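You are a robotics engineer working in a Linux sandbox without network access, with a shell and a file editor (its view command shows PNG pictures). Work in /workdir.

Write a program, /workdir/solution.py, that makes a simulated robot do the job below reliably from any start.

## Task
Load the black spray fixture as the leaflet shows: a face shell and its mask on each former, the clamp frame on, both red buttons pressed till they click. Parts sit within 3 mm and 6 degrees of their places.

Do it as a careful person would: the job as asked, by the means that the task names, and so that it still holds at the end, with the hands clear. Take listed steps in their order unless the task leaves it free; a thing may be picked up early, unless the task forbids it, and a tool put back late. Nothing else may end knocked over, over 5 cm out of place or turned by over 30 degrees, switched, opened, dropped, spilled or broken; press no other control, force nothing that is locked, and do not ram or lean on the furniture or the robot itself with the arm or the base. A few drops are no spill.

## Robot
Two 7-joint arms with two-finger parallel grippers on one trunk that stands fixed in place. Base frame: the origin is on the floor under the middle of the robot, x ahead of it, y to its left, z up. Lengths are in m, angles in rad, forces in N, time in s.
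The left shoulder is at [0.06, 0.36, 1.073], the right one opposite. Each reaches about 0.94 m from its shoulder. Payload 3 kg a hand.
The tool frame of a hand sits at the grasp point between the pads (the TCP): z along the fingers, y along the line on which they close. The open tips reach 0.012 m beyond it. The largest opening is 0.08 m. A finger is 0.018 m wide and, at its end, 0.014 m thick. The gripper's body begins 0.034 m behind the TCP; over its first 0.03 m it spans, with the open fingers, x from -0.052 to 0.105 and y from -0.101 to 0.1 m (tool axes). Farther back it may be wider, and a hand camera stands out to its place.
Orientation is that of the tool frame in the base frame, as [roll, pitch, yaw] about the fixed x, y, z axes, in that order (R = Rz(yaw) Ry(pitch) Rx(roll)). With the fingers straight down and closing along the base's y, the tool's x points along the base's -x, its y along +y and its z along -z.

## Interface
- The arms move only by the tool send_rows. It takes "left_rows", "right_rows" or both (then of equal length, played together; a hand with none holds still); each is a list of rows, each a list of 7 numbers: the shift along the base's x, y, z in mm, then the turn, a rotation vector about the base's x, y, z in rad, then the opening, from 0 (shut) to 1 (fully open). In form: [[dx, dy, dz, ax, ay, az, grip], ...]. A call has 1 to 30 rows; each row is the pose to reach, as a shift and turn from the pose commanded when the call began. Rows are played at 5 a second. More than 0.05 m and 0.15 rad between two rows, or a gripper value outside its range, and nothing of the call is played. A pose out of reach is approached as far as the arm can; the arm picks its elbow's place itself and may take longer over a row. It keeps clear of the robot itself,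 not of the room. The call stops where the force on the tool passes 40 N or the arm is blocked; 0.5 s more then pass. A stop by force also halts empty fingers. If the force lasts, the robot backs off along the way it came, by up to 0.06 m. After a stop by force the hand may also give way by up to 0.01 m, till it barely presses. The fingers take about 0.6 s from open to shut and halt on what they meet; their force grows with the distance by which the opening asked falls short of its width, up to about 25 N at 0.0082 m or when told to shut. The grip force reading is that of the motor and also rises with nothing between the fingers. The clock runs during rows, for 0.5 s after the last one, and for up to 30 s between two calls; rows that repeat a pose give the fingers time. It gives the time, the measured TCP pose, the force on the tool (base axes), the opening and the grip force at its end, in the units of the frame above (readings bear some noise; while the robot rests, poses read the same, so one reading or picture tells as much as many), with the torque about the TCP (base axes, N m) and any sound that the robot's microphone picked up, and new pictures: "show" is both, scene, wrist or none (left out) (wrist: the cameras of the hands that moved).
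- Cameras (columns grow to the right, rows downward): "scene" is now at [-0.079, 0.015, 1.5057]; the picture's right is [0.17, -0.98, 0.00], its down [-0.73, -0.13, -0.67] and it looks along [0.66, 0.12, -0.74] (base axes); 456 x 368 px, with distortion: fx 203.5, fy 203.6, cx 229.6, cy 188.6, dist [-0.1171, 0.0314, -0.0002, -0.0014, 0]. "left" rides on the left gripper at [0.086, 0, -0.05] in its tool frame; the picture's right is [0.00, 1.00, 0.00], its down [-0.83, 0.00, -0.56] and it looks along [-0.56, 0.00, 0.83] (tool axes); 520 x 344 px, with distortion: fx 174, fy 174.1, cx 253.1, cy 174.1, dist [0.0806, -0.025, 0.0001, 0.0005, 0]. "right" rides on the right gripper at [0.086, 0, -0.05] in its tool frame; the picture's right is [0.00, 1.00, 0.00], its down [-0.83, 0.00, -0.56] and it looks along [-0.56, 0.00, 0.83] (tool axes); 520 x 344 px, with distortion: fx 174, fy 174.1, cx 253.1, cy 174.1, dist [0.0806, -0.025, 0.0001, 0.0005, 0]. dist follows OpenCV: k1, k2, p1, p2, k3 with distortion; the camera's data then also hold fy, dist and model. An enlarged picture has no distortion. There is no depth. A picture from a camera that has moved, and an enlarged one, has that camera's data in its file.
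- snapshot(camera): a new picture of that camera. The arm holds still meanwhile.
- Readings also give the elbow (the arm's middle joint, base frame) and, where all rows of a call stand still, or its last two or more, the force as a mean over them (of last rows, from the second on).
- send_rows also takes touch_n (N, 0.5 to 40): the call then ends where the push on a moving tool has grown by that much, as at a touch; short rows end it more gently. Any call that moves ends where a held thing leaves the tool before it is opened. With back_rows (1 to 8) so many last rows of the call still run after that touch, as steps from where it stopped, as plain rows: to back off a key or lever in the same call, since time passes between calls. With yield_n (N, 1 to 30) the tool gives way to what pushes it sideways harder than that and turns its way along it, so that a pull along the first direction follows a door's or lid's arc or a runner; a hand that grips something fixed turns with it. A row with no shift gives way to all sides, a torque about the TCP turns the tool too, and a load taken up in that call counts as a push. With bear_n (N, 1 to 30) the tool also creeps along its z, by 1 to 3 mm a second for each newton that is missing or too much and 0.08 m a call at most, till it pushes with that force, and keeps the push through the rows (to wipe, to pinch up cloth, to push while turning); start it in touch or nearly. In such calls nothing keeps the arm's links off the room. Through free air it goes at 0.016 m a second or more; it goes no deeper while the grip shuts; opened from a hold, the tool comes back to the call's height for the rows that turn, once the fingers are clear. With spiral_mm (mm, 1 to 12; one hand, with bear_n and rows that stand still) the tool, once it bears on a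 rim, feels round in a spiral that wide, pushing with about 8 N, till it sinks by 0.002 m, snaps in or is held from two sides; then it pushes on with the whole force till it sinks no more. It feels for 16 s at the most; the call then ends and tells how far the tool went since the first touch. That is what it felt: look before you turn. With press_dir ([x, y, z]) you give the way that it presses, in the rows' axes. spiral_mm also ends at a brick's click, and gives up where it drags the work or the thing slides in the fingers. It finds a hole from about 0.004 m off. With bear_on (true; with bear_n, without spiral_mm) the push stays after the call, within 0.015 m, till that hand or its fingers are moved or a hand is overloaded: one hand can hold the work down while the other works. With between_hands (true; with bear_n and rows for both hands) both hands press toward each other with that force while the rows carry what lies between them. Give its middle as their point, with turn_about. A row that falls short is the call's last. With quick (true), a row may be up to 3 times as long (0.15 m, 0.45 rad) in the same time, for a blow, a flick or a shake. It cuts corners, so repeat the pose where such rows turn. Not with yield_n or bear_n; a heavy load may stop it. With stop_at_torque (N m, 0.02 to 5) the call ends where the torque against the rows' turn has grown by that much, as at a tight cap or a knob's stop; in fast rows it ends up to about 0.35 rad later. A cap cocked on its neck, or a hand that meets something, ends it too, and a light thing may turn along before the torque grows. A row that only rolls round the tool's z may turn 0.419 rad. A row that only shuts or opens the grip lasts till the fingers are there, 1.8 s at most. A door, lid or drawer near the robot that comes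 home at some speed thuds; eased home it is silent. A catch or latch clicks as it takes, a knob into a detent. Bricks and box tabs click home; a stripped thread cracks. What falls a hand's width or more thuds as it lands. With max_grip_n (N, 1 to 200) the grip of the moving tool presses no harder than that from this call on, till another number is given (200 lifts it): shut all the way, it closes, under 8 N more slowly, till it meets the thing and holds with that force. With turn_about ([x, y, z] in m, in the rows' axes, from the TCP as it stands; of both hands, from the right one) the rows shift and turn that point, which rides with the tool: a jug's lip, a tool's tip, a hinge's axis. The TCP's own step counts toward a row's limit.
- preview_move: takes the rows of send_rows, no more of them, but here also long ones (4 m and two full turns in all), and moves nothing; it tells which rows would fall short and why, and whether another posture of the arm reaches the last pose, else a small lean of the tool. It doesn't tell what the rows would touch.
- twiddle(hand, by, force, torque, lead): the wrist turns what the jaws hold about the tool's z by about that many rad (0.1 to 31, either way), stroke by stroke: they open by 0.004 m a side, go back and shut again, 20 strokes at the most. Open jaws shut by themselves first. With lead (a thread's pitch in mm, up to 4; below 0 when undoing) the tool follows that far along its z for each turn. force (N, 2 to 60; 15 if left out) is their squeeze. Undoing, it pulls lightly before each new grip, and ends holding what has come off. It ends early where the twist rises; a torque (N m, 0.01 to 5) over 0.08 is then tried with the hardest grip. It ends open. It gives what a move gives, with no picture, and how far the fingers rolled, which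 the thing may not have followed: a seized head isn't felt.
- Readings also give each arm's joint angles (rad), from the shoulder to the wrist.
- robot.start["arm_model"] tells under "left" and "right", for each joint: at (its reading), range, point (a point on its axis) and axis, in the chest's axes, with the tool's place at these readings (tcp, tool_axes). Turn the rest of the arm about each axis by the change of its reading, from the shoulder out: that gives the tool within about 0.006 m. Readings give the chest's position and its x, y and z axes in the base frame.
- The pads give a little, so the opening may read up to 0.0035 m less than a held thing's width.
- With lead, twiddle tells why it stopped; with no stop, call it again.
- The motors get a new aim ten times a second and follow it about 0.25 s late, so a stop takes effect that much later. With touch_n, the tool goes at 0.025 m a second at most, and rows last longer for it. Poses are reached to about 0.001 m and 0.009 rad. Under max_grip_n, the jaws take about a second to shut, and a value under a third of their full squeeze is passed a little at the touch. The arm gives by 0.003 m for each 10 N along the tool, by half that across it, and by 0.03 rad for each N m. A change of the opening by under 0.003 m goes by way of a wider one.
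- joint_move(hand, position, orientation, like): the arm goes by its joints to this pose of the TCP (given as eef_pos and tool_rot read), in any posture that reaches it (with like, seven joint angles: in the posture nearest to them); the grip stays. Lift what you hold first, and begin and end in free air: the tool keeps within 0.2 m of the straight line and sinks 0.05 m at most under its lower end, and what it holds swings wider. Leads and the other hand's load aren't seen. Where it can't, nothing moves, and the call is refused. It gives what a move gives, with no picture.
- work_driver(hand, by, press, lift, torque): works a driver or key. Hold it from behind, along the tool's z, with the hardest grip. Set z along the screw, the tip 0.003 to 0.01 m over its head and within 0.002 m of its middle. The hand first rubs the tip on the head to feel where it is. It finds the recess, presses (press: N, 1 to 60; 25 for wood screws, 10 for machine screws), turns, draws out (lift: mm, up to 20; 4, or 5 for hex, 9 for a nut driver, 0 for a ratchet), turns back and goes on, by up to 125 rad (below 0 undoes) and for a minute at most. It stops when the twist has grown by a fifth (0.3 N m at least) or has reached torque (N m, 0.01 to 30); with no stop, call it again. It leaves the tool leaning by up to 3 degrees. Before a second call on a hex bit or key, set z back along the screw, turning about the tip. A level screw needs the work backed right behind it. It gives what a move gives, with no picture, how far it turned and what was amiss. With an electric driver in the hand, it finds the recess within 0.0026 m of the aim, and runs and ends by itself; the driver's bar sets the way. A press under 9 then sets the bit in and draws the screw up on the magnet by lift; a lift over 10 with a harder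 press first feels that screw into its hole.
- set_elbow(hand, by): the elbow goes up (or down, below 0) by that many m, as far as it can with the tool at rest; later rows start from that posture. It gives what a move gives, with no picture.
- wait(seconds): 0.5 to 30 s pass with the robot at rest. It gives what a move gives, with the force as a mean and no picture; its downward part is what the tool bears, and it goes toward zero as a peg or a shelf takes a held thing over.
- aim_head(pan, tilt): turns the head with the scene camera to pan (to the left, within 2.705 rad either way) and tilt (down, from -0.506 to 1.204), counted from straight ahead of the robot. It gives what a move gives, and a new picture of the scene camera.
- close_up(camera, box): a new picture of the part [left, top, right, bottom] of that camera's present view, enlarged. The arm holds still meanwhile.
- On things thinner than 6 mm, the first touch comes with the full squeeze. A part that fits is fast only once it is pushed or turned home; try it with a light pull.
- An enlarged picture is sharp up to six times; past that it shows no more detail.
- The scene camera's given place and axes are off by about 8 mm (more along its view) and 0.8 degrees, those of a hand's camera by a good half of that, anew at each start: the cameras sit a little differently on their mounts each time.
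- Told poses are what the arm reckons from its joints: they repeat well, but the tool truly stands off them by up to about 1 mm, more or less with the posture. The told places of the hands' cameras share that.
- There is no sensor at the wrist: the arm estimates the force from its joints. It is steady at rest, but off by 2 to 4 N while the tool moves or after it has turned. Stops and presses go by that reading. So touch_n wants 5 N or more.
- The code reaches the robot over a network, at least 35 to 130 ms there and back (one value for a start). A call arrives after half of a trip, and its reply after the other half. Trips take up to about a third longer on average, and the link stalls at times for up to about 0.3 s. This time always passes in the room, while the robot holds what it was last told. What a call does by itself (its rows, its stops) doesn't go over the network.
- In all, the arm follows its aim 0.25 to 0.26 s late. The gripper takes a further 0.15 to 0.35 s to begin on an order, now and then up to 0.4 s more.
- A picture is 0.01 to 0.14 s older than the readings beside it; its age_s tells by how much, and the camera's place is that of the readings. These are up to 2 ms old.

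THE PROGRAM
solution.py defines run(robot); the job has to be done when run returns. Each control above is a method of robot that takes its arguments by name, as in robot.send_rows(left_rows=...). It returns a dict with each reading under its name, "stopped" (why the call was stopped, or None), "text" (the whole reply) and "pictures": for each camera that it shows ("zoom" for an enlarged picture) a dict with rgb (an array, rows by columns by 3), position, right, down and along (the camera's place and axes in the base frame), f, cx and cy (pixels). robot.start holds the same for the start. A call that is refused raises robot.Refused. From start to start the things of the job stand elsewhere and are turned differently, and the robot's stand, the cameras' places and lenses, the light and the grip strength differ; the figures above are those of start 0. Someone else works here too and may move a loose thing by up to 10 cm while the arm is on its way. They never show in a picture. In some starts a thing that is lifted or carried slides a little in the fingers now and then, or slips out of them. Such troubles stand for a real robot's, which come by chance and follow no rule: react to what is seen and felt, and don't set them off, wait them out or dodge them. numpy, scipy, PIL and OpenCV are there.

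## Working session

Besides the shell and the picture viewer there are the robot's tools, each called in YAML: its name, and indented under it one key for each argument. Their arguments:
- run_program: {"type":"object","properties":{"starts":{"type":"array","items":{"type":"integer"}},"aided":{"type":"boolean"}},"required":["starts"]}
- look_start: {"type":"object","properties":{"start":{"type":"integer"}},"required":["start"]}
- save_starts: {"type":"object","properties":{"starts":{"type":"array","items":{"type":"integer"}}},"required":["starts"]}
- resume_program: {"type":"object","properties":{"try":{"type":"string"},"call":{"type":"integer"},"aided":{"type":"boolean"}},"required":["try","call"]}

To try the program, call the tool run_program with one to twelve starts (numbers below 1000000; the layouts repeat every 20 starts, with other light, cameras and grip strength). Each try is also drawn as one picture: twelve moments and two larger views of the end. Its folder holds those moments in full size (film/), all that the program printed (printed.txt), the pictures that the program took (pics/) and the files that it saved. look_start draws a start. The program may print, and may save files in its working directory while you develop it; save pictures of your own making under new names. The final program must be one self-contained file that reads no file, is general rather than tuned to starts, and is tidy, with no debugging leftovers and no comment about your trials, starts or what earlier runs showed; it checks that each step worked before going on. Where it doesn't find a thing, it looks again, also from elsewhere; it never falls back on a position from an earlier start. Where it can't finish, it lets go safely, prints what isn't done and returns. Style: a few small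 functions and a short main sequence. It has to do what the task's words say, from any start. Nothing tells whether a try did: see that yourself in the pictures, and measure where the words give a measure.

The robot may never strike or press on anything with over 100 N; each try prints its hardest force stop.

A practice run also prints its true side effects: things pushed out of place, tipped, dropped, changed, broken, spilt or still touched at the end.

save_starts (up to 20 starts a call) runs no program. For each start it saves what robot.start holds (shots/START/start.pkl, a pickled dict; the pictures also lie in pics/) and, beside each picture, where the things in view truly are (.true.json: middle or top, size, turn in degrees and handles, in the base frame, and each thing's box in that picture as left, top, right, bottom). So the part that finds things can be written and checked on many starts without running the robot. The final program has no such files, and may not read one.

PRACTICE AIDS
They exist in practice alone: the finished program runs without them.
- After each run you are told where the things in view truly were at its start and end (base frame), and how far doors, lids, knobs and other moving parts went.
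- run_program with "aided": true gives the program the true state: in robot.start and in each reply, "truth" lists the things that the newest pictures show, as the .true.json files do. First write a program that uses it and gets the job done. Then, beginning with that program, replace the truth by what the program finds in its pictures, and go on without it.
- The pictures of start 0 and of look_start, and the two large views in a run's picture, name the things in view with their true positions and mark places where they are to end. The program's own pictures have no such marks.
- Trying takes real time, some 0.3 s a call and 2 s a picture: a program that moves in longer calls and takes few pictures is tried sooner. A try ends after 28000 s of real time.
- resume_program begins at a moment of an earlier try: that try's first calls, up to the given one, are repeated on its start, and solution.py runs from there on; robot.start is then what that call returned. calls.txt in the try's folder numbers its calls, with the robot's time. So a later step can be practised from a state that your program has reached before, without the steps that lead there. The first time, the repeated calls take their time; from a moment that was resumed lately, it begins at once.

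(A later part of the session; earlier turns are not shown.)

```bash
cd /workdir/dev; ls; wc -l src/*.py; cat build.sh; cat src/a_shapes.py src/b_vision.py
```

```text
a.png
a1.png
a2.png
b.png
bak
base0.py
bo.py
build.sh
chg.py
core.py
core_old.py
cov.py
cov2.py
det0.py
det1.py
det2.py
det3.py
det4.py
det5.py
det6.py
drops.pkl
drops.py
e1.py
e2.py
f1.out
fitfix.py
fitfix2.py
fitparts.py
fixfit.pkl
fixfit2.pkl
fuzz.py
h1.py
hb.py
hb1.out
hb1.pkl
hb1.py
hb2.py
hc
hc.py
hc0.out
hc1.out
he
he.py
he0.out
he1.out
hr.py
hr2.py
lab.py
leaf.py
lg.sh
mkfirst.py
mont.py
ov.py
p.out
p2.out
quiet.py
res.sh
sheet.py
sheet_scene.png
src
st.py
stats.py
sub.py
t_arm.py
t_blind.py
t_btn.py
t_dbg.py
t_drop.py
t_e.py
t_first.py
t_r.py
t_res.py
t_survey.py
tail.py
tail2.py
tmp.py
tmp2.py
truths.py
truths.txt
util.py
vis0.py
why.py
x.py
  302 src/a_shapes.py
  176 src/b_vision.py
   95 src/c_arm.py
  176 src/d_bench.py
  208 src/e_parts.py
  216 src/f_handle.py
  126 src/g_job.py
 1299 total
#!/bin/bash
# build.sh [tail]: core (+ a development tail) -> solution.py
cd /workdir/dev; cat src/[a-z]_*.py > core.py
if [ -n "$1" ]; then cat core.py "$1" > ../solution.py; else cp core.py ../solution.py; fi
python3 -m py_compile ../solution.py
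"""Load the spray fixture: face shells, masks, clamp frame and the two red buttons.

Things are found by fitting the edges of their shapes to pictures. A held part and the
fixture are measured in the same picture, so camera and arm errors cancel when it is seated.

Frames: z is up in all of them. The fixture's origin is the middle of its plate's top, with x
toward the formers' brows and y along the row. A seated part has the fixture's axes and its
origin at its foot. A hand's origin is the TCP, with y along the jaws and the camera at -x.
"""
from dataclasses import dataclass, replace
from functools import lru_cache, partial
from itertools import product

import cv2
import numpy as np
from numpy.linalg import inv, norm
from scipy.ndimage import gaussian_filter1d, maximum_filter
from scipy.spatial import ConvexHull
from scipy.spatial.transform import Rotation

MM = 0.001


class Trouble(Exception):
    """A step did not work."""


# ---------------------------------------------------------------- poses

def pose(place=(0, 0, 0), yaw=0.0, tilt=(0, 0)):
    T = np.eye(4)
    T[:3, :3] = (Rotation.from_rotvec([*tilt, 0]) * Rotation.from_rotvec([0, 0, yaw])).as_matrix()
    T[:3, 3] = place
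    return T


def nudge(v):
    """The pose for a shift v[:3] and a rotation vector v[3:]."""
    T = pose(v[:3])
    T[:3, :3] = Rotation.from_rotvec(v[3:6]).as_matrix()
    return T


def raised(T, height):
    return pose((0, 0, height)) @ T


def backed(T, distance):
    return T @ pose((0, 0, distance))


def apply(T, points):
    return np.asarray(points) @ T[:3, :3].T + T[:3, 3]


def unit(v):
    return v / (norm(v, axis=-1, keepdims=True) + 1e-12)


def wrap(angle):
    return (angle + np.pi) % (2 * np.pi) - np.pi


def yaw_of(T):
    return np.arctan2(T[1, 0] - T[0, 1], T[0, 0] + T[1, 1])


def tilt_of(T):
    return Rotation.from_matrix((T @ pose(yaw=-yaw_of(T)))[:3, :3]).as_rotvec()[:2]


def apart(A, B):
    return norm(A[:2, 3] - B[:2, 3])


# ---------------------------------------------------------------- shapes (drawn in mm)

def circle(r, x=0, y=0):
    a = np.linspace(0, 2 * np.pi, 24, endpoint=False)
    return np.c_[x + r * np.cos(a), y + r * np.sin(a)]


def rect(xs, ys):
    (x0, x1), (y0, y1) = sorted(xs), sorted(ys)
    return np.array([[x0, y0], [x1, y0], [x1, y1], [x0, y1]], float)


def face(r, y=0):
    """The outline of formers and shells: a triangle with corners of radius r."""
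    side = np.pi / 2 + CHEEK
    corners = ((11.5, 9.7, 0, side), (-13.5, 0, side, 2 * np.pi - side), (11.5, -9.7, -side, 0))
    return np.array([(cx + r * np.cos(a), y + cy + r * np.sin(a))
                     for cx, cy, a0, a1 in corners for a in np.linspace(a0, a1, 7)])


def loft(*layers):
    """A convex solid through outlines at rising heights; a single layer is a drawn line."""
    return np.array([np.c_[outline, np.full(len(outline), z)] for outline, z in layers]) * MM


def prism(outline, z0, z1):
    return loft((outline, z0), (outline, z1))


def peg(r, x, y, height, chamfer, rise):
    return loft((circle(r, x, y), 0), (circle(r, x, y), height - rise), (circle(r - chamfer, x, y), height))


class Shape:
    """Convex solids, and bold and faint lines on them, with sample points along all their edges."""

    def __init__(self, solids, lines=(), faint=(), step=2 * MM):
        edges, pieces = [], [*solids, *lines, *faint]
        for number, S in enumerate(pieces):
            after, up = np.roll(S, -1, 1), np.broadcast_to([0, 0, 1.0], S[:1].shape)
            side = unit(np.cross(after[:-1] - S[:-1] + after[1:] - S[1:], S[1:] - S[:-1]))
            faces = np.concatenate([-up, side, up])
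            for group in ((S, after, faces[:-1], faces[1:]), (S[:-1], S[1:], side, np.roll(side, 1, 1))):
                edges.append(np.insert(np.concatenate(group, 2).reshape(-1, 12), 12, number, 1))
        edges = np.vstack(edges)
        length = norm(edges[:, 3:6] - edges[:, :3], axis=1)
        count = np.ceil(length / step).astype(int).clip(1)
        along = np.concatenate([(np.arange(n) + 0.5) / n for n in count])[:, None]
        a, b, self.face1, self.face2, owner = np.split(np.repeat(edges, count, 0), [3, 6, 9, 12], 1)
        self.points, self.tangent, self.owner = a + along * (b - a), unit(b - a), owner[:, 0].astype(int)
        boldness = np.repeat((1, 3, 0.6), (len(solids), len(lines), len(faint)))
        self.weight = np.repeat(length / count, count) * boldness[self.owner]
        self.sharp = (self.face1 * self.face2).sum(1) < 0.86
        self.corners = np.vstack([S.reshape(-1, 3) for S in solids])
        self.middle = (self.corners.min(0) + self.corners.max(0)) / 2
        self.half, self.radius = self.corners[:, :2].max(0), norm(self.corners[:, :2], axis=1).max()
        middles = np.array([S.mean((0, 1)) for S in pieces])[self.owner]
        self.inside = (0.6 * self.points + 0.4 * middles)[self.owner < len(solids)]
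        self.hulls = [np.unique(ConvexHull(S.reshape(-1, 3)).equations.round(6), axis=0) for S in solids]

    def hides(self, eye, points, owner=-1):
        """Which points lie behind one of the solids (other than their owner), seen from the eye."""
        hidden = np.zeros(len(points), bool)
        for number, H in enumerate(self.hulls):
            start, end = (p @ H[:, :3].T + H[:, 3] + 0.1 * MM for p in (eye, points))
            cross = start / (start - end + 1e-15)
            enter = np.where(start > end, cross, 0).max(1).clip(0)
            leave = np.where(start <= end, cross, 1).min(1).clip(None, 1)
            hidden |= (enter < leave) & (owner != number)
        return hidden

    def seen(self, eye):
        """The samples on creases and on the silhouette that the eye sees."""
        front1, front2 = ((f * (eye - self.points)).sum(1) > 0 for f in (self.face1, self.face2))
        i = np.flatnonzero((front1 != front2) | (front1 & self.sharp))
        return i[~self.hides(eye, self.points[i], self.owner[i])]

    def moved(self, A, B):
        """The longest way that a corner goes from pose A to pose B."""
        return norm(apply(A, self.corners) - apply(B, self.corners), axis=1).max()

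    def gap(self, points):
        """How far the nearest of these points is outside the solids, at least."""
        beyond = np.maximum(points - self.corners.max(0), self.corners.min(0) - points).max(1)
        near = points[beyond < 30 * MM]
        return min((near @ H[:, :3].T + H[:, 3]).max(1).min() for H in self.hulls) if len(near) else beyond.min()


CHEEK = np.arctan2(9.7, 25)            # slant of a shell's sides
FORMERS = (102, 34, -34, -102)         # y of the formers, from the left
POSTS = (152, -152)
BOTH = (1, -1)

FIXTURE = Shape(
    [prism(rect((-54.8, 54.8), (-169.6, 169.6)), -12, 0)]
    + [loft((face(9.5, y), 0), (face(9.5, y), 6.4), (face(7, y), 10.2)) for y in FORMERS]
    + [peg(r, x, y, 30, 1.2, 2.5) for y in FORMERS for r, x in ((4.1, 41), (2.7, -41))]
    + [peg(4, 0, y, 45, 1.3, 1.7) for y in POSTS])
BOOTH = Shape(       # the fume booth's near side, with its controls
    [prism(rect((0, 428), (0, 90)), 0, 310)],
    [np.array([[(x, *point) for point in circle(r, y, z)]]) * MM
     for x, r, y, z in ((-16, 15, 43, 235), (-16, 15, 49, 148), (-16, 10, 43, 70))], step=6 * MM)
LEAFLET = Shape(
    [loft((rect((0, 193), (-210, 210)), 0), (rect((144, 147), (-210, 210)), 265))],
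    [np.array([[(0.48 * v - 1, y, 0.88 * v) for v, y in rect(vs, (y0, y0 + 100))]]) * MM
     for vs in ((6, 139), (139, 271)) for y0 in (-200, -100, 0, 100)], step=8 * MM)


@lru_cache(None)
def hand_shape(opening_mm, bulk=False):
    """Fingers, gripper body and wrist; its bulk also takes in the camera and the ways that the fingertips go."""
    half, solids = opening_mm / 2, []
    for s in BOTH:
        tip, knee, root = (rect((-w, w), (s * (half + a), s * (half + b)))
                           for w, a, b in ((9, -3.5 * bulk, 14.5), (10, 8, 15), (10.5, 12, 26.5)))
        solids += [prism(tip, -12, 36 if bulk else 7), loft((knee, 7), (root, 26)), prism(root, 26, 36)]
    solids += [loft((rect((-20, 20), (-101, 101)), 34), (rect((-32, 32), (-103, 103)), 125)),
               prism(rect((27, 52), (-17, 17)), 44, 90), prism(circle(52), 125, 300)]
    return Shape(solids + bulk * [prism(rect((-107, -68), (-16, 16)), 34, 75)], step=3 * MM)


def hand_bulk(opening):
    return hand_shape(round(opening / MM), True)


def mask_shape(holes):
    solids = [prism(rect((-33.9, 33.9), (-26.1, 26.1)), 13.6, 14.8)]
    solids += [loft(*((rect((-30, 30), (s * 24.8, s * y)), z) for y, z in ((26.3, 2.5), (26.3, 13.7), (25.8, 14.65))))
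               for s in BOTH]
    solids += [prism(circle(8, s * 41), 0, 22) for s in BOTH]
    bores = [loft((circle(r, x), z)) for r, x in ((4.3, 41), (2.9, -41)) for z in (0, 22)]
    return Shape(solids, bores + [loft((hole, z)) for hole in holes for z in (13.6, 14.8)])


def tray_shape(dx, dy):
    """The rim and the paper liner of a tray with these half sizes."""
    def wall(half, length, axes):
        return [loft(*((rect((s * (half - a), s * (half - b)), (8 - length, length - 8))[::axes, ::axes], z)
                       for a, b, z in ((7, 7.6, 2), (0, 5, 14)))) for s in BOTH]

    return Shape(wall(dx, dy, 1) + wall(dy, dx, -1), [loft((rect((16 - dx, dx - 16), (16 - dy, dy - 16)), 4))], step=4 * MM)


SEATING, MOVING, FLIPPING = range(3)      # what a grasp is good for
SQUARE, FLAT = np.pi / 2, (0, np.pi)
LEANS = np.arange(-7, 9) * np.pi / 8


@dataclass(eq=False)
class Grasp:
    pose: np.ndarray       # of the hand, in the part's frame
    width: float
    use: int
    flaw: float


def grasps(spots, z, waist, width, flaw=0.0, leans=LEANS, roll=0.0):
    """Grasps at (x, y, yaw) with the TCP at height z, each both ways round. At the waist's height
    they lean about the line of the jaws, and roll either way across it."""
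    found = []
    for (x, y, yaw), flip, lean, askew in product(spots, FLAT, leans, {roll, -roll}):
        hand = pose(np.array([x, y, waist]) * MM, yaw + flip) @ pose(tilt=(0, lean)) @ pose(tilt=(askew, 0))
        use = MOVING if roll or flaw > 6 or 0.3 < abs(lean) < 3 else FLIPPING if lean > 3 else SEATING
        found.append(Grasp(backed(hand, (z - waist) * MM), width * MM, use, flaw + 5 * (use == MOVING) + 2 * abs(np.sin(lean))))
    return found


TUMBLES = ((0, 0), (np.pi, 0), *((t * np.cos(way), t * np.sin(way)) for t in (0.5, SQUARE, 2.6) for way in np.arange(6) * np.pi / 3))


@dataclass(eq=False)
class Kind:
    name: str
    count: int
    shape: Shape
    colour: tuple          # logarithms of red and of blue over green
    symmetry: int = 1      # turns about z that leave it the same
    lies_at: float = 0     # usual height of its foot over the bench when loose
    seat: float = 0        # height of its foot over the fixture's plate when seated
    stroke: float = 0      # way from meeting its pins, former or posts down to the seat
    tumbles: tuple = TUMBLES[:1]     # tilts in which it is hunted for
    grasps: tuple = ()


CHEEKS = [(6.4, -s * 2, s * CHEEK) for s in BOTH]
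SHELL_SPANS = ((CHEEKS, 43, 0), ([(-1, 0, SQUARE)], 50, 0.5), ([(11.5, 0, 0)], 44, 3),
               ([(-1, s * 4.8, SQUARE + s * CHEEK) for s in BOTH], 51.5, 3))
SHELL = Kind(
    "face shell", 4,
    Shape([loft(*((face(r), z) for r, z in ((12.4, 0), (12.4, 13.2), (11.6, 15.3), (10.2, 16.5), (8, 17))))],
          [loft((face(10.4), 0))], [loft((face(12.4), 13.2))]),
    colour=(0, 0), lies_at=4 * MM, stroke=10 * MM, tumbles=TUMBLES,
    grasps=[grasp for spots, width, flaw in SHELL_SPANS
            for z, more, leans, roll in ((16, 0, LEANS, 0), (23, 2, FLAT, 0), (26.5, 6.5, FLAT, 0), (13, 4, FLAT, 0.35))
            for grasp in grasps(spots, z, 8.5, width + 8 * roll, flaw + more, leans, roll)]
    + grasps([(3, 0, k * np.pi / 6) for k in range(6)], 25.5, 8.5, 17, 5, [0], SQUARE))
ENDS = [(0, s * 19.5, SQUARE) for s in BOTH]
BOSSES = [(s * 41, 0, k * np.pi / 8) for s in BOTH for k in range(8)]
EYE_MASK = Kind(
    "brass eye mask", 2, mask_shape([circle(5.9, 9, s * 9) for s in BOTH]),
    colour=(0.17, -0.85), lies_at=4 * MM, seat=4.3 * MM, stroke=25.7 * MM, tumbles=TUMBLES,
    grasps=grasps(ENDS, 19, 12.5, 68, 0, (*LEANS, -0.2, 0.2)) + grasps(ENDS, 23, 14, 68, 3, (0, -0.2, 0.2))
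    + grasps([(0, 0, 0)], 17, 10, 52.6, 0.5) + grasps(BOSSES, 28, 12.5, 16, 7, FLAT) + grasps(BOSSES, 30.3, 27, 16, 7, (-0.5, -0.25, 0.25, 0.5)))
MOUTH_MASK = replace(EYE_MASK, name="steel mouth mask", shape=mask_shape([circle(8.5, -10)]), colour=(0, 0))
RAILS = [(s * 26.8, 0, SQUARE) for s in BOTH]
FRAME = Kind(
    "clamp frame", 1,
    Shape([prism(rect((s * 22.6, s * 31), (-139.7, 139.7)), 0, 14) for s in BOTH]
          + [prism(rect((-22.6, 22.6), (s * 132, s * 139.7)), 0, 14) for s in BOTH]
          + [prism(circle(13, 0, y), 0, 14) for y in POSTS],
          [loft((circle(4.35, 0, y), 14)) for y in POSTS]),
    colour=(-0.38, 0.33), symmetry=2, lies_at=12 * MM, seat=19 * MM, stroke=26 * MM, tumbles=[(0, t) for t in (0, 0.5, 1, 1.5)],
    grasps=grasps([(0, 0, SQUARE)], 15, 7, 62, 0, [0]) + grasps(RAILS, 15, 7, 8.4, 1, [0])
    + grasps([(0, s * 20, SQUARE) for s in BOTH], 19, 7, 62, 3, [0])
    + grasps(RAILS, 11, 7, 13, 2, [0], 0.5) + grasps(RAILS, 9, 7, 14, 2, [0], SQUARE))
SPOKES = [(0, 0, k * np.pi / 8) for k in range(8)]
BUTTON = Kind(
    "red button", 2, Shape([peg(12, 0, 0, 22, 3, 3)], [loft((circle(4.3), 0))]),
    colour=(1.15, 0.08), symmetry=16, seat=34.5 * MM, stroke=10.5 * MM, tumbles=[(t, 0) for t in (0, 0.5, SQUARE, 2.6, np.pi)],
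    grasps=grasps(SPOKES, 18, 11, 24) + grasps(SPOKES, 24, 11, 24, 3))
TRAYS = [Kind("tray", 1, tray_shape(*half), colour=(0.05, -1.15), symmetry=2) for half in ((130, 95), (95, 77.5))]
KINDS = (*TRAYS, SHELL, EYE_MASK, MOUTH_MASK, FRAME, BUTTON)

# What the leaflet shows, in its order: each part with the y of its place on the fixture.
STEPS = ([(SHELL, y) for y in FORMERS] + [(EYE_MASK, y) for y in FORMERS[:2]]
         + [(MOUTH_MASK, y) for y in FORMERS[2:]] + [(FRAME, 0)] + [(BUTTON, y) for y in POSTS])


# ---------------------------------------------------------------- seeing

WIDTHS = (2, 1.4, 1, 0.7, 0.5, 0.35, 0.25)


class View:
    """A picture with its camera's corrected pose, and the (shape, camera from shape) in the way."""

    def __init__(self, picture, correction=np.eye(4), blockers=()):
        self.rgb = picture["rgb"].astype(np.float32)
        self.size = np.array(self.rgb.shape[1::-1])
        self.f, self.centre = picture["f"], np.array([picture["cx"], picture["cy"]])
        self.dist = picture.get("dist", (0, 0))[:2]
        self.told = pose(picture["position"])
        axes = np.array([picture[k] for k in ("right", "down", "along")]).T
        self.told[:3, :3] = Rotation.from_matrix(axes).as_matrix()
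        self.pose, self.blockers = self.told @ correction, list(blockers)
        self.heed = np.ones((*self.rgb.shape[:2], 1), np.float32)

    def pixels(self, points):
        """Where points given in the camera's frame show."""
        xy = points[..., :2] / np.maximum(points[..., 2:], 1e-4)
        r2 = np.minimum((xy ** 2).sum(-1, keepdims=True), 3.5)
        return xy * (1 + self.dist[0] * r2 + self.dist[1] * r2 ** 2) * self.f + self.centre

    def in_sight(self, points, others):
        """Which points, given in the camera's frame, neither the blockers nor these other things hide."""
        things = [*self.blockers, *((shape, inv(self.pose) @ T) for shape, T in others)]
        return sum((shape.hides(inv(T)[:3, 3], apply(inv(T), points)) for shape, T in things), np.zeros(len(points))) == 0

    def project(self, shape, T, most, others=()):
        """Evenly spread visible edge samples of a shape at T (camera from shape): index, pixel, direction."""
        i = shape.seen(inv(T)[:3, 3])
        uv = self.pixels(apply(T, shape.points[i]))
        i = i[((uv > 3) & (uv < self.size - 4)).all(1)]
        run = np.cumsum(shape.weight[i])
        if len(i):
            i = i[np.searchsorted(run, np.linspace(0, run[-1], min(most, len(i)), endpoint=False))]
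        i = i[self.in_sight(apply(T, shape.points[i]), others)]
        uv = self.pixels(apply(T, shape.points[i]))
        return i, uv, unit(self.pixels(apply(T, shape.points[i] + 0.1 * MM * shape.tangent[i])) - uv)

    def compare(self, earlier):
        """Pay no heed to what is as it was in an earlier view."""
        now, then = (np.log(cv2.GaussianBlur(view.rgb, (0, 0), 2) + 12) for view in (self, earlier))
        change = norm(now - then - np.median(now - then, (0, 1)), axis=2, keepdims=True)
        self.heed[maximum_filter(change, 5) < 0.12] = 0

    def colour(self, shape, T, others):
        """The logarithms of red and of blue over green where a shape shows."""
        points = apply(inv(self.pose) @ T, shape.inside)
        uv = self.pixels(points[self.in_sight(points, others)])
        uv = uv[((uv > 0) & (uv < self.size - 1)).all(1)]
        if not len(uv):
            return np.full(2, np.inf)
        red, green, blue = np.log(sample(self.rgb, uv[None])[0] + 6).T
        return np.median([red - green, blue - green], axis=1)


def sample(image, uv):
    flat = uv.reshape(len(uv), -1, 2).astype(np.float32)
    return cv2.remap(image, flat, None, cv2.INTER_LINEAR).reshape(*uv.shape[:-1], -1)


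def doubled(direction):
    dx, dy = direction.T
    return np.c_[dx * dx - dy * dy, 2 * dx * dy]


@lru_cache(8)
def edge_field(view, blur):
    """Per pixel the edge's direction as (cos, sin) of twice its angle, of length 1 where it is clear."""
    smooth = cv2.GaussianBlur(view.rgb, (0, 0), blur)
    gx, gy = (cv2.Sobel(smooth, cv2.CV_32F, k, 1 - k) * blur / 8 for k in (1, 0))
    faint = (0.015 * (smooth.mean(2) + 12)) ** 2
    field = np.dstack([(gy * gy - gx * gx).sum(2), (-2 * gx * gy).sum(2)])
    return view.heed * field / ((gx * gx + gy * gy).sum(2) + faint)[..., None]


def search(view, shape, around, span, step, yaws, keep=1, tumble=np.eye(4)):
    """The poses within span (x, y) of a pose where the shape's edges best match an enlarged picture."""
    T, turns = inv(view.pose) @ around, [pose(yaw=yaw) @ tumble for yaw in yaws]
    field = edge_field(view, max(0.8, 0.5 * step * view.f / T[2, 3]))
    grid = np.stack(np.meshgrid(*(np.arange(-s, s + step, step) for s in span), 0), -1)[:, :, 0]
    lens = np.array([[view.f, 0, view.centre[0]], [0, view.f, view.centre[1]], [0, 0, 1]])
    shifts = (lens @ T[:3, :3] @ grid.reshape(-1, 3).T).astype(np.float32)
    scores = np.zeros((len(yaws), shifts.shape[1]))
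    for score, turn in zip(scores, turns):
        i, _, direction = view.project(shape, T @ turn, 90)
        if len(i) > 15:
            points = (lens @ apply(T @ turn, shape.points[i]).T).astype(np.float32)
            u, v, w = (np.add.outer(shift, point) for shift, point in zip(shifts, points))
            met = cv2.remap(field, u / w, v / w, cv2.INTER_NEAREST)
            score[:] = met.reshape(len(u), -1) @ doubled(direction).ravel().astype(np.float32) / len(i)
    best = scores.max(0).reshape(grid.shape[:2])
    peaks = np.flatnonzero(best == cv2.dilate(best, np.ones((9, 9))))
    peaks = peaks[np.argsort(-best.ravel()[peaks])][:keep]
    return [(best.flat[k], around @ pose(grid.reshape(-1, 3)[k]) @ turns[scores[:, k].argmax()]) for k in peaks]


def edges_across(view, uv, direction, reach):
    """Offsets (pixels) and strengths (0 to 1) of the edges met along each sample's normal."""
    steps, normal = np.arange(-reach - 3, reach + 4), direction[:, ::-1] * [1, -1]
    grid = (uv[:, None, None] + steps[:, None, None] * normal[:, None, None]
            + np.arange(-3, 4, 1.5)[:, None] * direction[:, None, None])
    profile = sample(view.rgb, grid.clip(0, view.size - 1)).mean(2)
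    slope = norm(gaussian_filter1d(profile, 0.9, 1, order=1), axis=2)
    before, here, after = slope[:, 2:-4], slope[:, 3:-3], slope[:, 4:-2]
    offset = steps[3:-3] + np.clip(0.5 * (before - after) / (before - 2 * here + after - 1e-9), -0.5, 0.5)
    contrast = here / (profile[:, 3:-3].mean(2) + 12)
    return offset, ((here > before) & (here >= after)) * contrast ** 2 / (contrast ** 2 + 0.025 ** 2)


def fit(shape, views, placed, sigma, widths=WIDTHS, others=()):
    """Find the x, within about sigma of 0, for which placed(x) (camera from shape, for each view)
    lays the shape on the pictures' edges. Edges count within the falling widths (mm).
    Also gives the share of the shape's edges that were found."""
    x, prior = np.zeros(len(sigma)), np.diag(np.array(sigma) ** -2.0)
    for width in np.array(widths) * MM:
        moved, rows = [placed(x + d) for d in 1e-5 * np.eye(len(x))], []
        for k, (view, T) in enumerate(zip(views, placed(x))):
            i, uv, direction = view.project(shape, T, 600, others)
            if len(i) > 10:
                scale = apply(T, shape.points[i])[:, 2:] / view.f
                normal = direction[:, ::-1] * [1, -1] * scale
                slopes = [((view.pixels(apply(m[k], shape.points[i])) - uv) * normal).sum(1) / 1e-5 for m in moved]
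                offset, strength = edges_across(view, uv, direction, int(np.clip(2.5 * width / scale.mean(), 4, 50)))
                rows.append((np.transpose(slopes), offset * scale, strength, np.maximum(width, 0.7 * scale)))
        if not rows:
            return x, 0.0
        dx = np.zeros(len(x))
        for _ in range(8):
            H, g, found = prior.copy(), -prior @ x, []
            for J, offset, strength, spread in rows:
                pull = strength * np.exp(-0.5 * ((offset - (J @ dx)[:, None]) / spread) ** 2)
                total = pull.sum(1)
                found.append(total / (total + 0.2))
                weighted = J.T * found[-1] / spread[:, 0] ** 2 * min(0.25, 12 / len(J))
                H, g = H + weighted @ J, g + weighted @ ((pull * offset).sum(1) / (total + 1e-9))
            dx = np.linalg.solve(H, g)
        x = x + dx
    return x, np.concatenate(found).mean()


def locate(shape, views, guess, sigma, widths=WIDTHS, others=()):
    """Refine a pose; sigma is its doubt across and along z (m) and in tilt and yaw (rad)."""
    x, found = fit(shape, views, lambda x: [inv(v.pose) @ guess @ nudge(x) for v in views],
                   np.repeat(sigma, (2, 1, 2, 1)), widths, others)
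    return guess @ nudge(x), found


def match(view, shape, T, others=(), blur=0.5 * MM):
    """How well the picture's edges run along those of the shape at T, up to 1."""
    T = inv(view.pose) @ T
    i, uv, direction = view.project(shape, T, 400, others)
    if len(i) < 15:
        return 0.0
    field = edge_field(view, max(1.0, round(2 * blur * view.f / T[2, 3]) / 2))
    return (sample(field, uv[None])[0] * doubled(direction)).sum(1).mean()


def zoom(robot, name, wide, points, correction, blockers=()):
    """An enlarged view of these points; wide is the camera's whole view as it stands."""
    uv = wide.pixels(apply(inv(wide.pose), points)).clip(0, wide.size)
    middle = (uv.min(0) + uv.max(0)) / 2
    half = np.clip(np.ptp(uv, axis=0) / 2 + 2, wide.size / 12, wide.size / 2)
    middle = middle.clip(half, wide.size - half)
    box = [int(v) for v in (*(middle - half), *(middle + half))]
    return View(robot.close_up(camera=name, box=box)["pictures"]["zoom"], correction, blockers)


def patch(T, dx, dy, dz=25 * MM):
    """The corners of a box that stands on a pose."""
    return apply(T, [(s * dx, t * dy, z) for s in BOTH for t in BOTH for z in (0, dz)])
```

```bash
cd /workdir/dev; cat src/c_arm.py src/d_bench.py
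```

```text
# ---------------------------------------------------------------- arms

FULL_OPENING = 0.08
WRIST_RISE, WRIST_SETBACK, ARM_REACH = 0.207, 0.088, 0.705


class Arm:
    """One arm, with its hand's measured pose (at), the opening asked of its jaws, and its camera."""

    def __init__(self, robot, side):
        self.robot, self.side = robot, side
        model = robot.start["arm_model"][side]
        self.shoulder = np.add(robot.start["chest position"], model["point"][0])
        self.roll_range = np.sort(np.multiply(model["range"][6], np.sign(model["axis"][6][2])))
        self.opening, self.clicks = FULL_OPENING, 0
        self.read(robot.start)
        self.wide = View(robot.start["pictures"][side])
        self.mount, self.correction = inv(self.at) @ self.wide.told, np.eye(4)

    def read(self, reply):
        self.at = pose(reply[self.side + "_eef_pos"])
        self.at[:3, :3] = Rotation.from_euler("xyz", reply[self.side + "_tool_rot"]).as_matrix() * [-1, 1, -1]
        self.width, self.force = reply[self.side + "_gripper_width"], np.array(reply[self.side + "_ft_force"])
        self.reply = reply
        self.clicks += any(sound in reply["text"] for sound in ("click", "snap")) - ("pop" in reply["text"])

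    def roll(self, T):
        """The bearing of a pose from the shoulder, and the wrist's roll that it needs."""
        dx, dy, _ = T[:3, 3] - self.shoulder
        bearing, middle = np.arctan2(dy, dx), self.roll_range.mean()
        return bearing, middle + wrap(yaw_of(T) - bearing - middle)

    def roll_margin(self, T):
        return np.ptp(self.roll_range) / 2 - abs(self.roll(T)[1] - self.roll_range.mean())

    def stretch(self, T):
        """The distance from the shoulder to the wrist."""
        dx, dy, dz = apply(T, (0, 0, WRIST_RISE)) - self.shoulder
        return np.hypot(np.hypot(dx, dy) - WRIST_SETBACK, dz)

    def reaches(self, T):
        return 0.24 < self.stretch(T) < ARM_REACH and self.roll_margin(T) > -0.25 and T[2, 2] > 0.6

    def path(self, start, goals, step):
        """Poses at most a step apart that lead through the goals, turning the way the wrist can."""
        stops = [np.r_[T[:3, 3], sum(self.roll(T)), tilt_of(T)] for T in (start, *goals)]
        poses = []
        for a, b in zip(stops, stops[1:]):
            count = int(max(norm((b - a)[:3]) / step, norm((b - a)[3:]) / 0.13)) + 1
            poses += [pose(v[:3], v[3], v[4:]) for v in np.linspace(a, b, count + 1)[1:]]
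        return poses

    def send(self, poses, **options):
        """Play the poses as rows; tells whether the hand got to the last one."""
        rows = [[*((T - self.at)[:3, 3] / MM), *Rotation.from_matrix(T[:3, :3] @ self.at[:3, :3].T).as_rotvec(),
                 self.opening / FULL_OPENING] for T in poses]
        self.read(self.robot.send_rows(**{self.side + "_rows": np.array(rows).tolist()}, **options))
        return not self.reply["stopped"] and norm((self.at - poses[-1])[:3, 3]) < 10 * MM

    def move(self, *goals, step=0.035, **options):
        """Go through the goals; False if the move was stopped or keeps falling short."""
        poses = self.path(self.at, goals, step)
        for first in range(0, len(poses), 22):
            leg = poses[first:first + 22]
            if not self.send(leg, **options):
                if self.reply["stopped"] or not self.send(self.path(self.at, leg[-1:], step)[:22], **options):
                    return False
        return True

    def go(self, *goals, **options):
        if not self.move(*goals, **options):
            raise Trouble(f"the {self.side} arm was stopped ({self.reply['stopped']})")

    def settle(self, goal, radius):
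        """Go to a nearby pose, taking up what the joints fall short by at this radius round the hand."""
        for _ in range(5):
            self.go(goal, step=4 * MM, touch_n=12)
            miss = inv(self.at) @ goal
            if norm(miss[:2, 3]) + abs(yaw_of(miss)) * radius < 0.9 * MM:
                return

    def jaws(self, opening):
        self.opening = min(opening, FULL_OPENING)
        self.move(self.at)

    def raise_elbow(self):
        self.read(self.robot.set_elbow(hand=self.side, by=0.2))

    def look(self, points):
        """An enlarged view of these points from the hand's camera."""
        self.wide.pose = self.at @ self.mount @ self.correction
        fingers = (hand_shape(round(self.width / MM)), inv(self.mount @ self.correction))
        return zoom(self.robot, self.side, self.wide, points, self.correction, [fingers])


# ---------------------------------------------------------------- the bench

FIRST_LOOK = pose((0.57, 0.05, 0.762))     # the middle of the arms' common reach, at bench height
CRUISE = FIRST_LOOK[2, 3] + 0.085          # a height of the TCP that clears the loaded fixture


@dataclass(eq=False)
class Part:
    kind: Kind
    pose: np.ndarray
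    seated: bool = False


class Bench:
    """The robot and what it knows of the things before it."""

    def __init__(self, robot):
        self.robot = robot
        self.arms = [Arm(robot, "left"), Arm(robot, "right")]
        self.head, self.head_correction = None, np.eye(4)
        self.fixture, self.furniture, self.parts = None, [], []
        self.latest = ()       # the overview after the last step that worked
        self.hold = None       # the latest that a hand went for
        self.traces = []       # loose parts as they were seen earlier
        self.searched = {}     # places, for each kind and stage of a hunt that has not ended yet

    def on_bench(self, x, y, height=0.0, yaw=0.0):
        """A pose beside the fixture, at a height over the bench."""
        return self.fixture @ pose((x, y, height - 12 * MM), yaw)

    def floor(self, T):
        """The height of what lies under a pose: a tray's floor, the mat before the fixture, or the bench."""
        x, y, _ = apply(inv(self.fixture), T[:3, 3])
        in_tray = any((abs(inv(p.pose) @ T)[:2, 3] < p.kind.shape.half).all() for p in self.parts if p.kind in TRAYS)
        return self.on_bench(0, 0, 4 * MM if in_tray else 3 * MM if x < -0.07 and y > -0.19 else 0)[2, 3]

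    def places(self, kind, y):
        """The poses in which a part is seated at this y."""
        return [self.fixture @ pose((0, y * MM, kind.seat), 2 * np.pi * k / kind.symmetry) for k in range(kind.symmetry)]

    def sits(self, part, y):
        return any(part.kind.shape.moved(T, part.pose) < 3.5 * MM for T in self.places(part.kind, y))

    def to_do(self):
        return [(kind, y) for kind, y in STEPS if not any(p.seated and p.kind is kind and self.sits(p, y) for p in self.parts)]

    def loose(self, kind):
        return [p for p in self.parts if p.kind is kind and not p.seated]

    def lacks(self, kind):
        return sum(p.kind is kind for p in self.parts) < kind.count

    def forget(self, *parts):
        self.parts, self.traces = [p for p in self.parts if p not in parts], [*parts, *self.traces]

    def things(self, but=None):
        return [(FIXTURE, self.fixture)] + [(p.kind.shape, p.pose) for p in self.parts if p is not but]

    def seated(self, but=None):
        return [(p.kind.shape, p.pose) for p in self.parts if p.seated and p is not but]

    def overlook(self, points):
        """An enlarged view of these points from the head."""
        self.head.pose = self.head.told @ self.head_correction
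        return zoom(self.robot, "scene", self.head, points, self.head_correction)


def clearance(shape, T, things):
    """The room between a shape and the nearest of these things, at least."""
    return min((min(other.gap(apply(inv(where) @ T, shape.points)), shape.gap(apply(inv(T) @ where, other.points)))
                for other, where in things), default=1.0)


def rest_pose(arm):
    return pose(arm.shoulder + (0.27, np.sign(arm.shoulder[1]) * 0.12, 0.05))


def route(bench, arm, goal, height=0.0):
    """The stops on a way to a pose that crosses at no less than this height, clear of booth and leaflet."""
    start, end = (raised(T, max(0, height - T[2, 3])) for T in (arm.at, goal))
    hub = np.array([*(arm.shoulder[:2] * (1, 0.5) + (0.42, 0)), min(start[2, 3], end[2, 3])])
    turned = [[], [pose(end[:3, 3], yaw_of(start))], [pose(start[:3, 3], yaw_of(end))],
              [pose(hub, yaw_of(start)), pose(hub, yaw_of(end))]]

    def room(via):
        poses = arm.path(start, [*via, end], 0.04)
        if not all(map(arm.reaches, poses[:-1])):
            return -1.0
        return min(20 * MM, *(clearance(hand_bulk(FULL_OPENING), T, bench.furniture) for T in poses))

    return start, *max(turned, key=room), end, goal


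def travel(bench, arm, goal):
    """Take the empty hand to a pose, over everything on the bench; beside furniture with the elbow up."""
    if goal[2, 3] < CRUISE + 0.05 and clearance(hand_bulk(FULL_OPENING), goal, bench.furniture) < 0.07:
        arm.go(*route(bench, arm, raised(goal, 0.1), CRUISE))
        arm.raise_elbow()
        arm.go(goal, step=0.02)
    else:
        arm.go(*route(bench, arm, goal, CRUISE))


def is_parked(arm):
    return norm((arm.at - rest_pose(arm))[:3, 3]) < 0.02


def park(bench, *arms):
    for arm in arms:
        if not is_parked(arm):
            travel(bench, arm, pose((0.42, np.sign(arm.shoulder[1]) * 0.27, 1.02)))
            arm.go(rest_pose(arm), step=0.045)
            arm.raise_elbow()


def find_fixture(bench):
    """Turn the head to the bench and find the fixture roughly."""
    for pan, tilt in ((0.1, 0.83), (0.3, 0.7), (-0.1, 0.95)):
        bench.head = View(bench.robot.aim_head(pan=pan, tilt=tilt)["pictures"]["scene"])
        view = bench.overlook(patch(FIRST_LOOK, 0.25, 0.4))
        guesses = search(view, FIXTURE, FIRST_LOOK, (0.2, 0.25), 4 * MM, np.radians(np.arange(-16, 17, 2)), 3)
        fits = [locate(FIXTURE, [view], T, (0.01, 0.02, 0.02, 0.03), (5, 4, 3, 2, 1.5, 1)) for _, T in guesses]
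        T, found = max(fits, key=lambda f: f[1])
        if found > 0.55:
            ray = T[:3, 3] - view.pose[:3, 3]
            bench.fixture = pose(T[:3, 3] + ray * (FIRST_LOOK - T)[2, 3] / ray[2], yaw_of(T))
            return
    raise Trouble("the fixture was not found")


def find_furniture(bench):
    """Find the fume booth and the leaflet, which the hands have to keep clear of."""
    bench.furniture = []
    for shape, around, span, turn in ((BOOTH, bench.on_bench(-0.05, 0.5), (0.15, 0.15), 0),
                                      (LEAFLET, bench.on_bench(0.26, -0.08), (0.14, 0.22), 24)):
        view = bench.overlook(np.vstack([apply(around, shape.corners + c) for c in patch(np.eye(4), *span, 0)]))
        guesses = search(view, shape, around, span, 5 * MM, np.radians(np.arange(-turn, turn + 1, 2)), 3)
        score = partial(match, view, shape, blur=2 * MM)
        T = max((locate(shape, [view], T, (0.01, 0.001, 0.002, 0.002 + turn / 800), (6, 4, 3, 2))[0] for _, T in guesses), key=score)
        if score(T) < 0.3:
            raise Trouble("the booth or the leaflet was not found")
        bench.furniture.append((shape, T))


def calibrate(bench):
    """View the fixture from several sides to find its pose and how each camera sits on its mount."""
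    views, cameras = [], []
    for number, arm in enumerate(bench.arms):
        side = np.sign(arm.shoulder[1])
        for y, yaw, pitch, roll in ((-0.03, 0, 0, 0), (0.05, 1.2, 0, 0), (0.12, 0, 0.4, 0),
                                    (0.05, 0, 0, 0.35), (0.05, -1.2, 0, 0)):
            middle = bench.fixture @ pose((0, y * side, 0))
            travel(bench, arm, middle @ pose((-0.02, 0, 0), yaw * side, (roll * side, pitch)) @ pose((0, 0, 0.135)))
            views.append(arm.look(patch(middle, 0.07, 0.13)))
            cameras.append(number)
            if len(views) == 1:
                yaws = np.radians(np.arange(-4, 5))
                bench.fixture = search(views[0], FIXTURE, bench.fixture, (0.04, 0.04), 2 * MM, yaws)[0][1]
        park(bench, arm)
    guess, mount = bench.fixture, [5 * MM] * 3 + [0.01] * 3

    def placed(x):
        return [inv(v.told @ nudge(x[6 + 6 * k:])) @ guess @ nudge(x) for v, k in zip(views, cameras)]

    x, found = fit(FIXTURE, views, placed, [0.01] * 3 + [1e-4, 1e-4, 0.02] + 2 * mount,
                   (7, 6, 5, 4, 3, 2, 1.5, 1, 0.7, 0.5, 0.4))
    if found < 0.55:
        raise Trouble("the hand cameras do not show the fixture")
    bench.fixture = guess @ nudge(x)
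    for number, arm in enumerate(bench.arms):
        arm.correction = nudge(x[6 + 6 * number:])
    view = bench.overlook(patch(bench.fixture, 0.1, 0.21))
    rough = search(view, FIXTURE, bench.fixture, (0.05, 0.05), 3 * MM, np.radians(np.arange(-3, 4)))[0][1]
    seen, _ = locate(FIXTURE, [view], rough, (0.01, 0.02, 0.02, 0.02), (4, 3, 2, 1.5, 1, 0.7, 0.5))
    bench.head_correction = inv(view.told) @ bench.fixture @ inv(seen) @ view.pose
```

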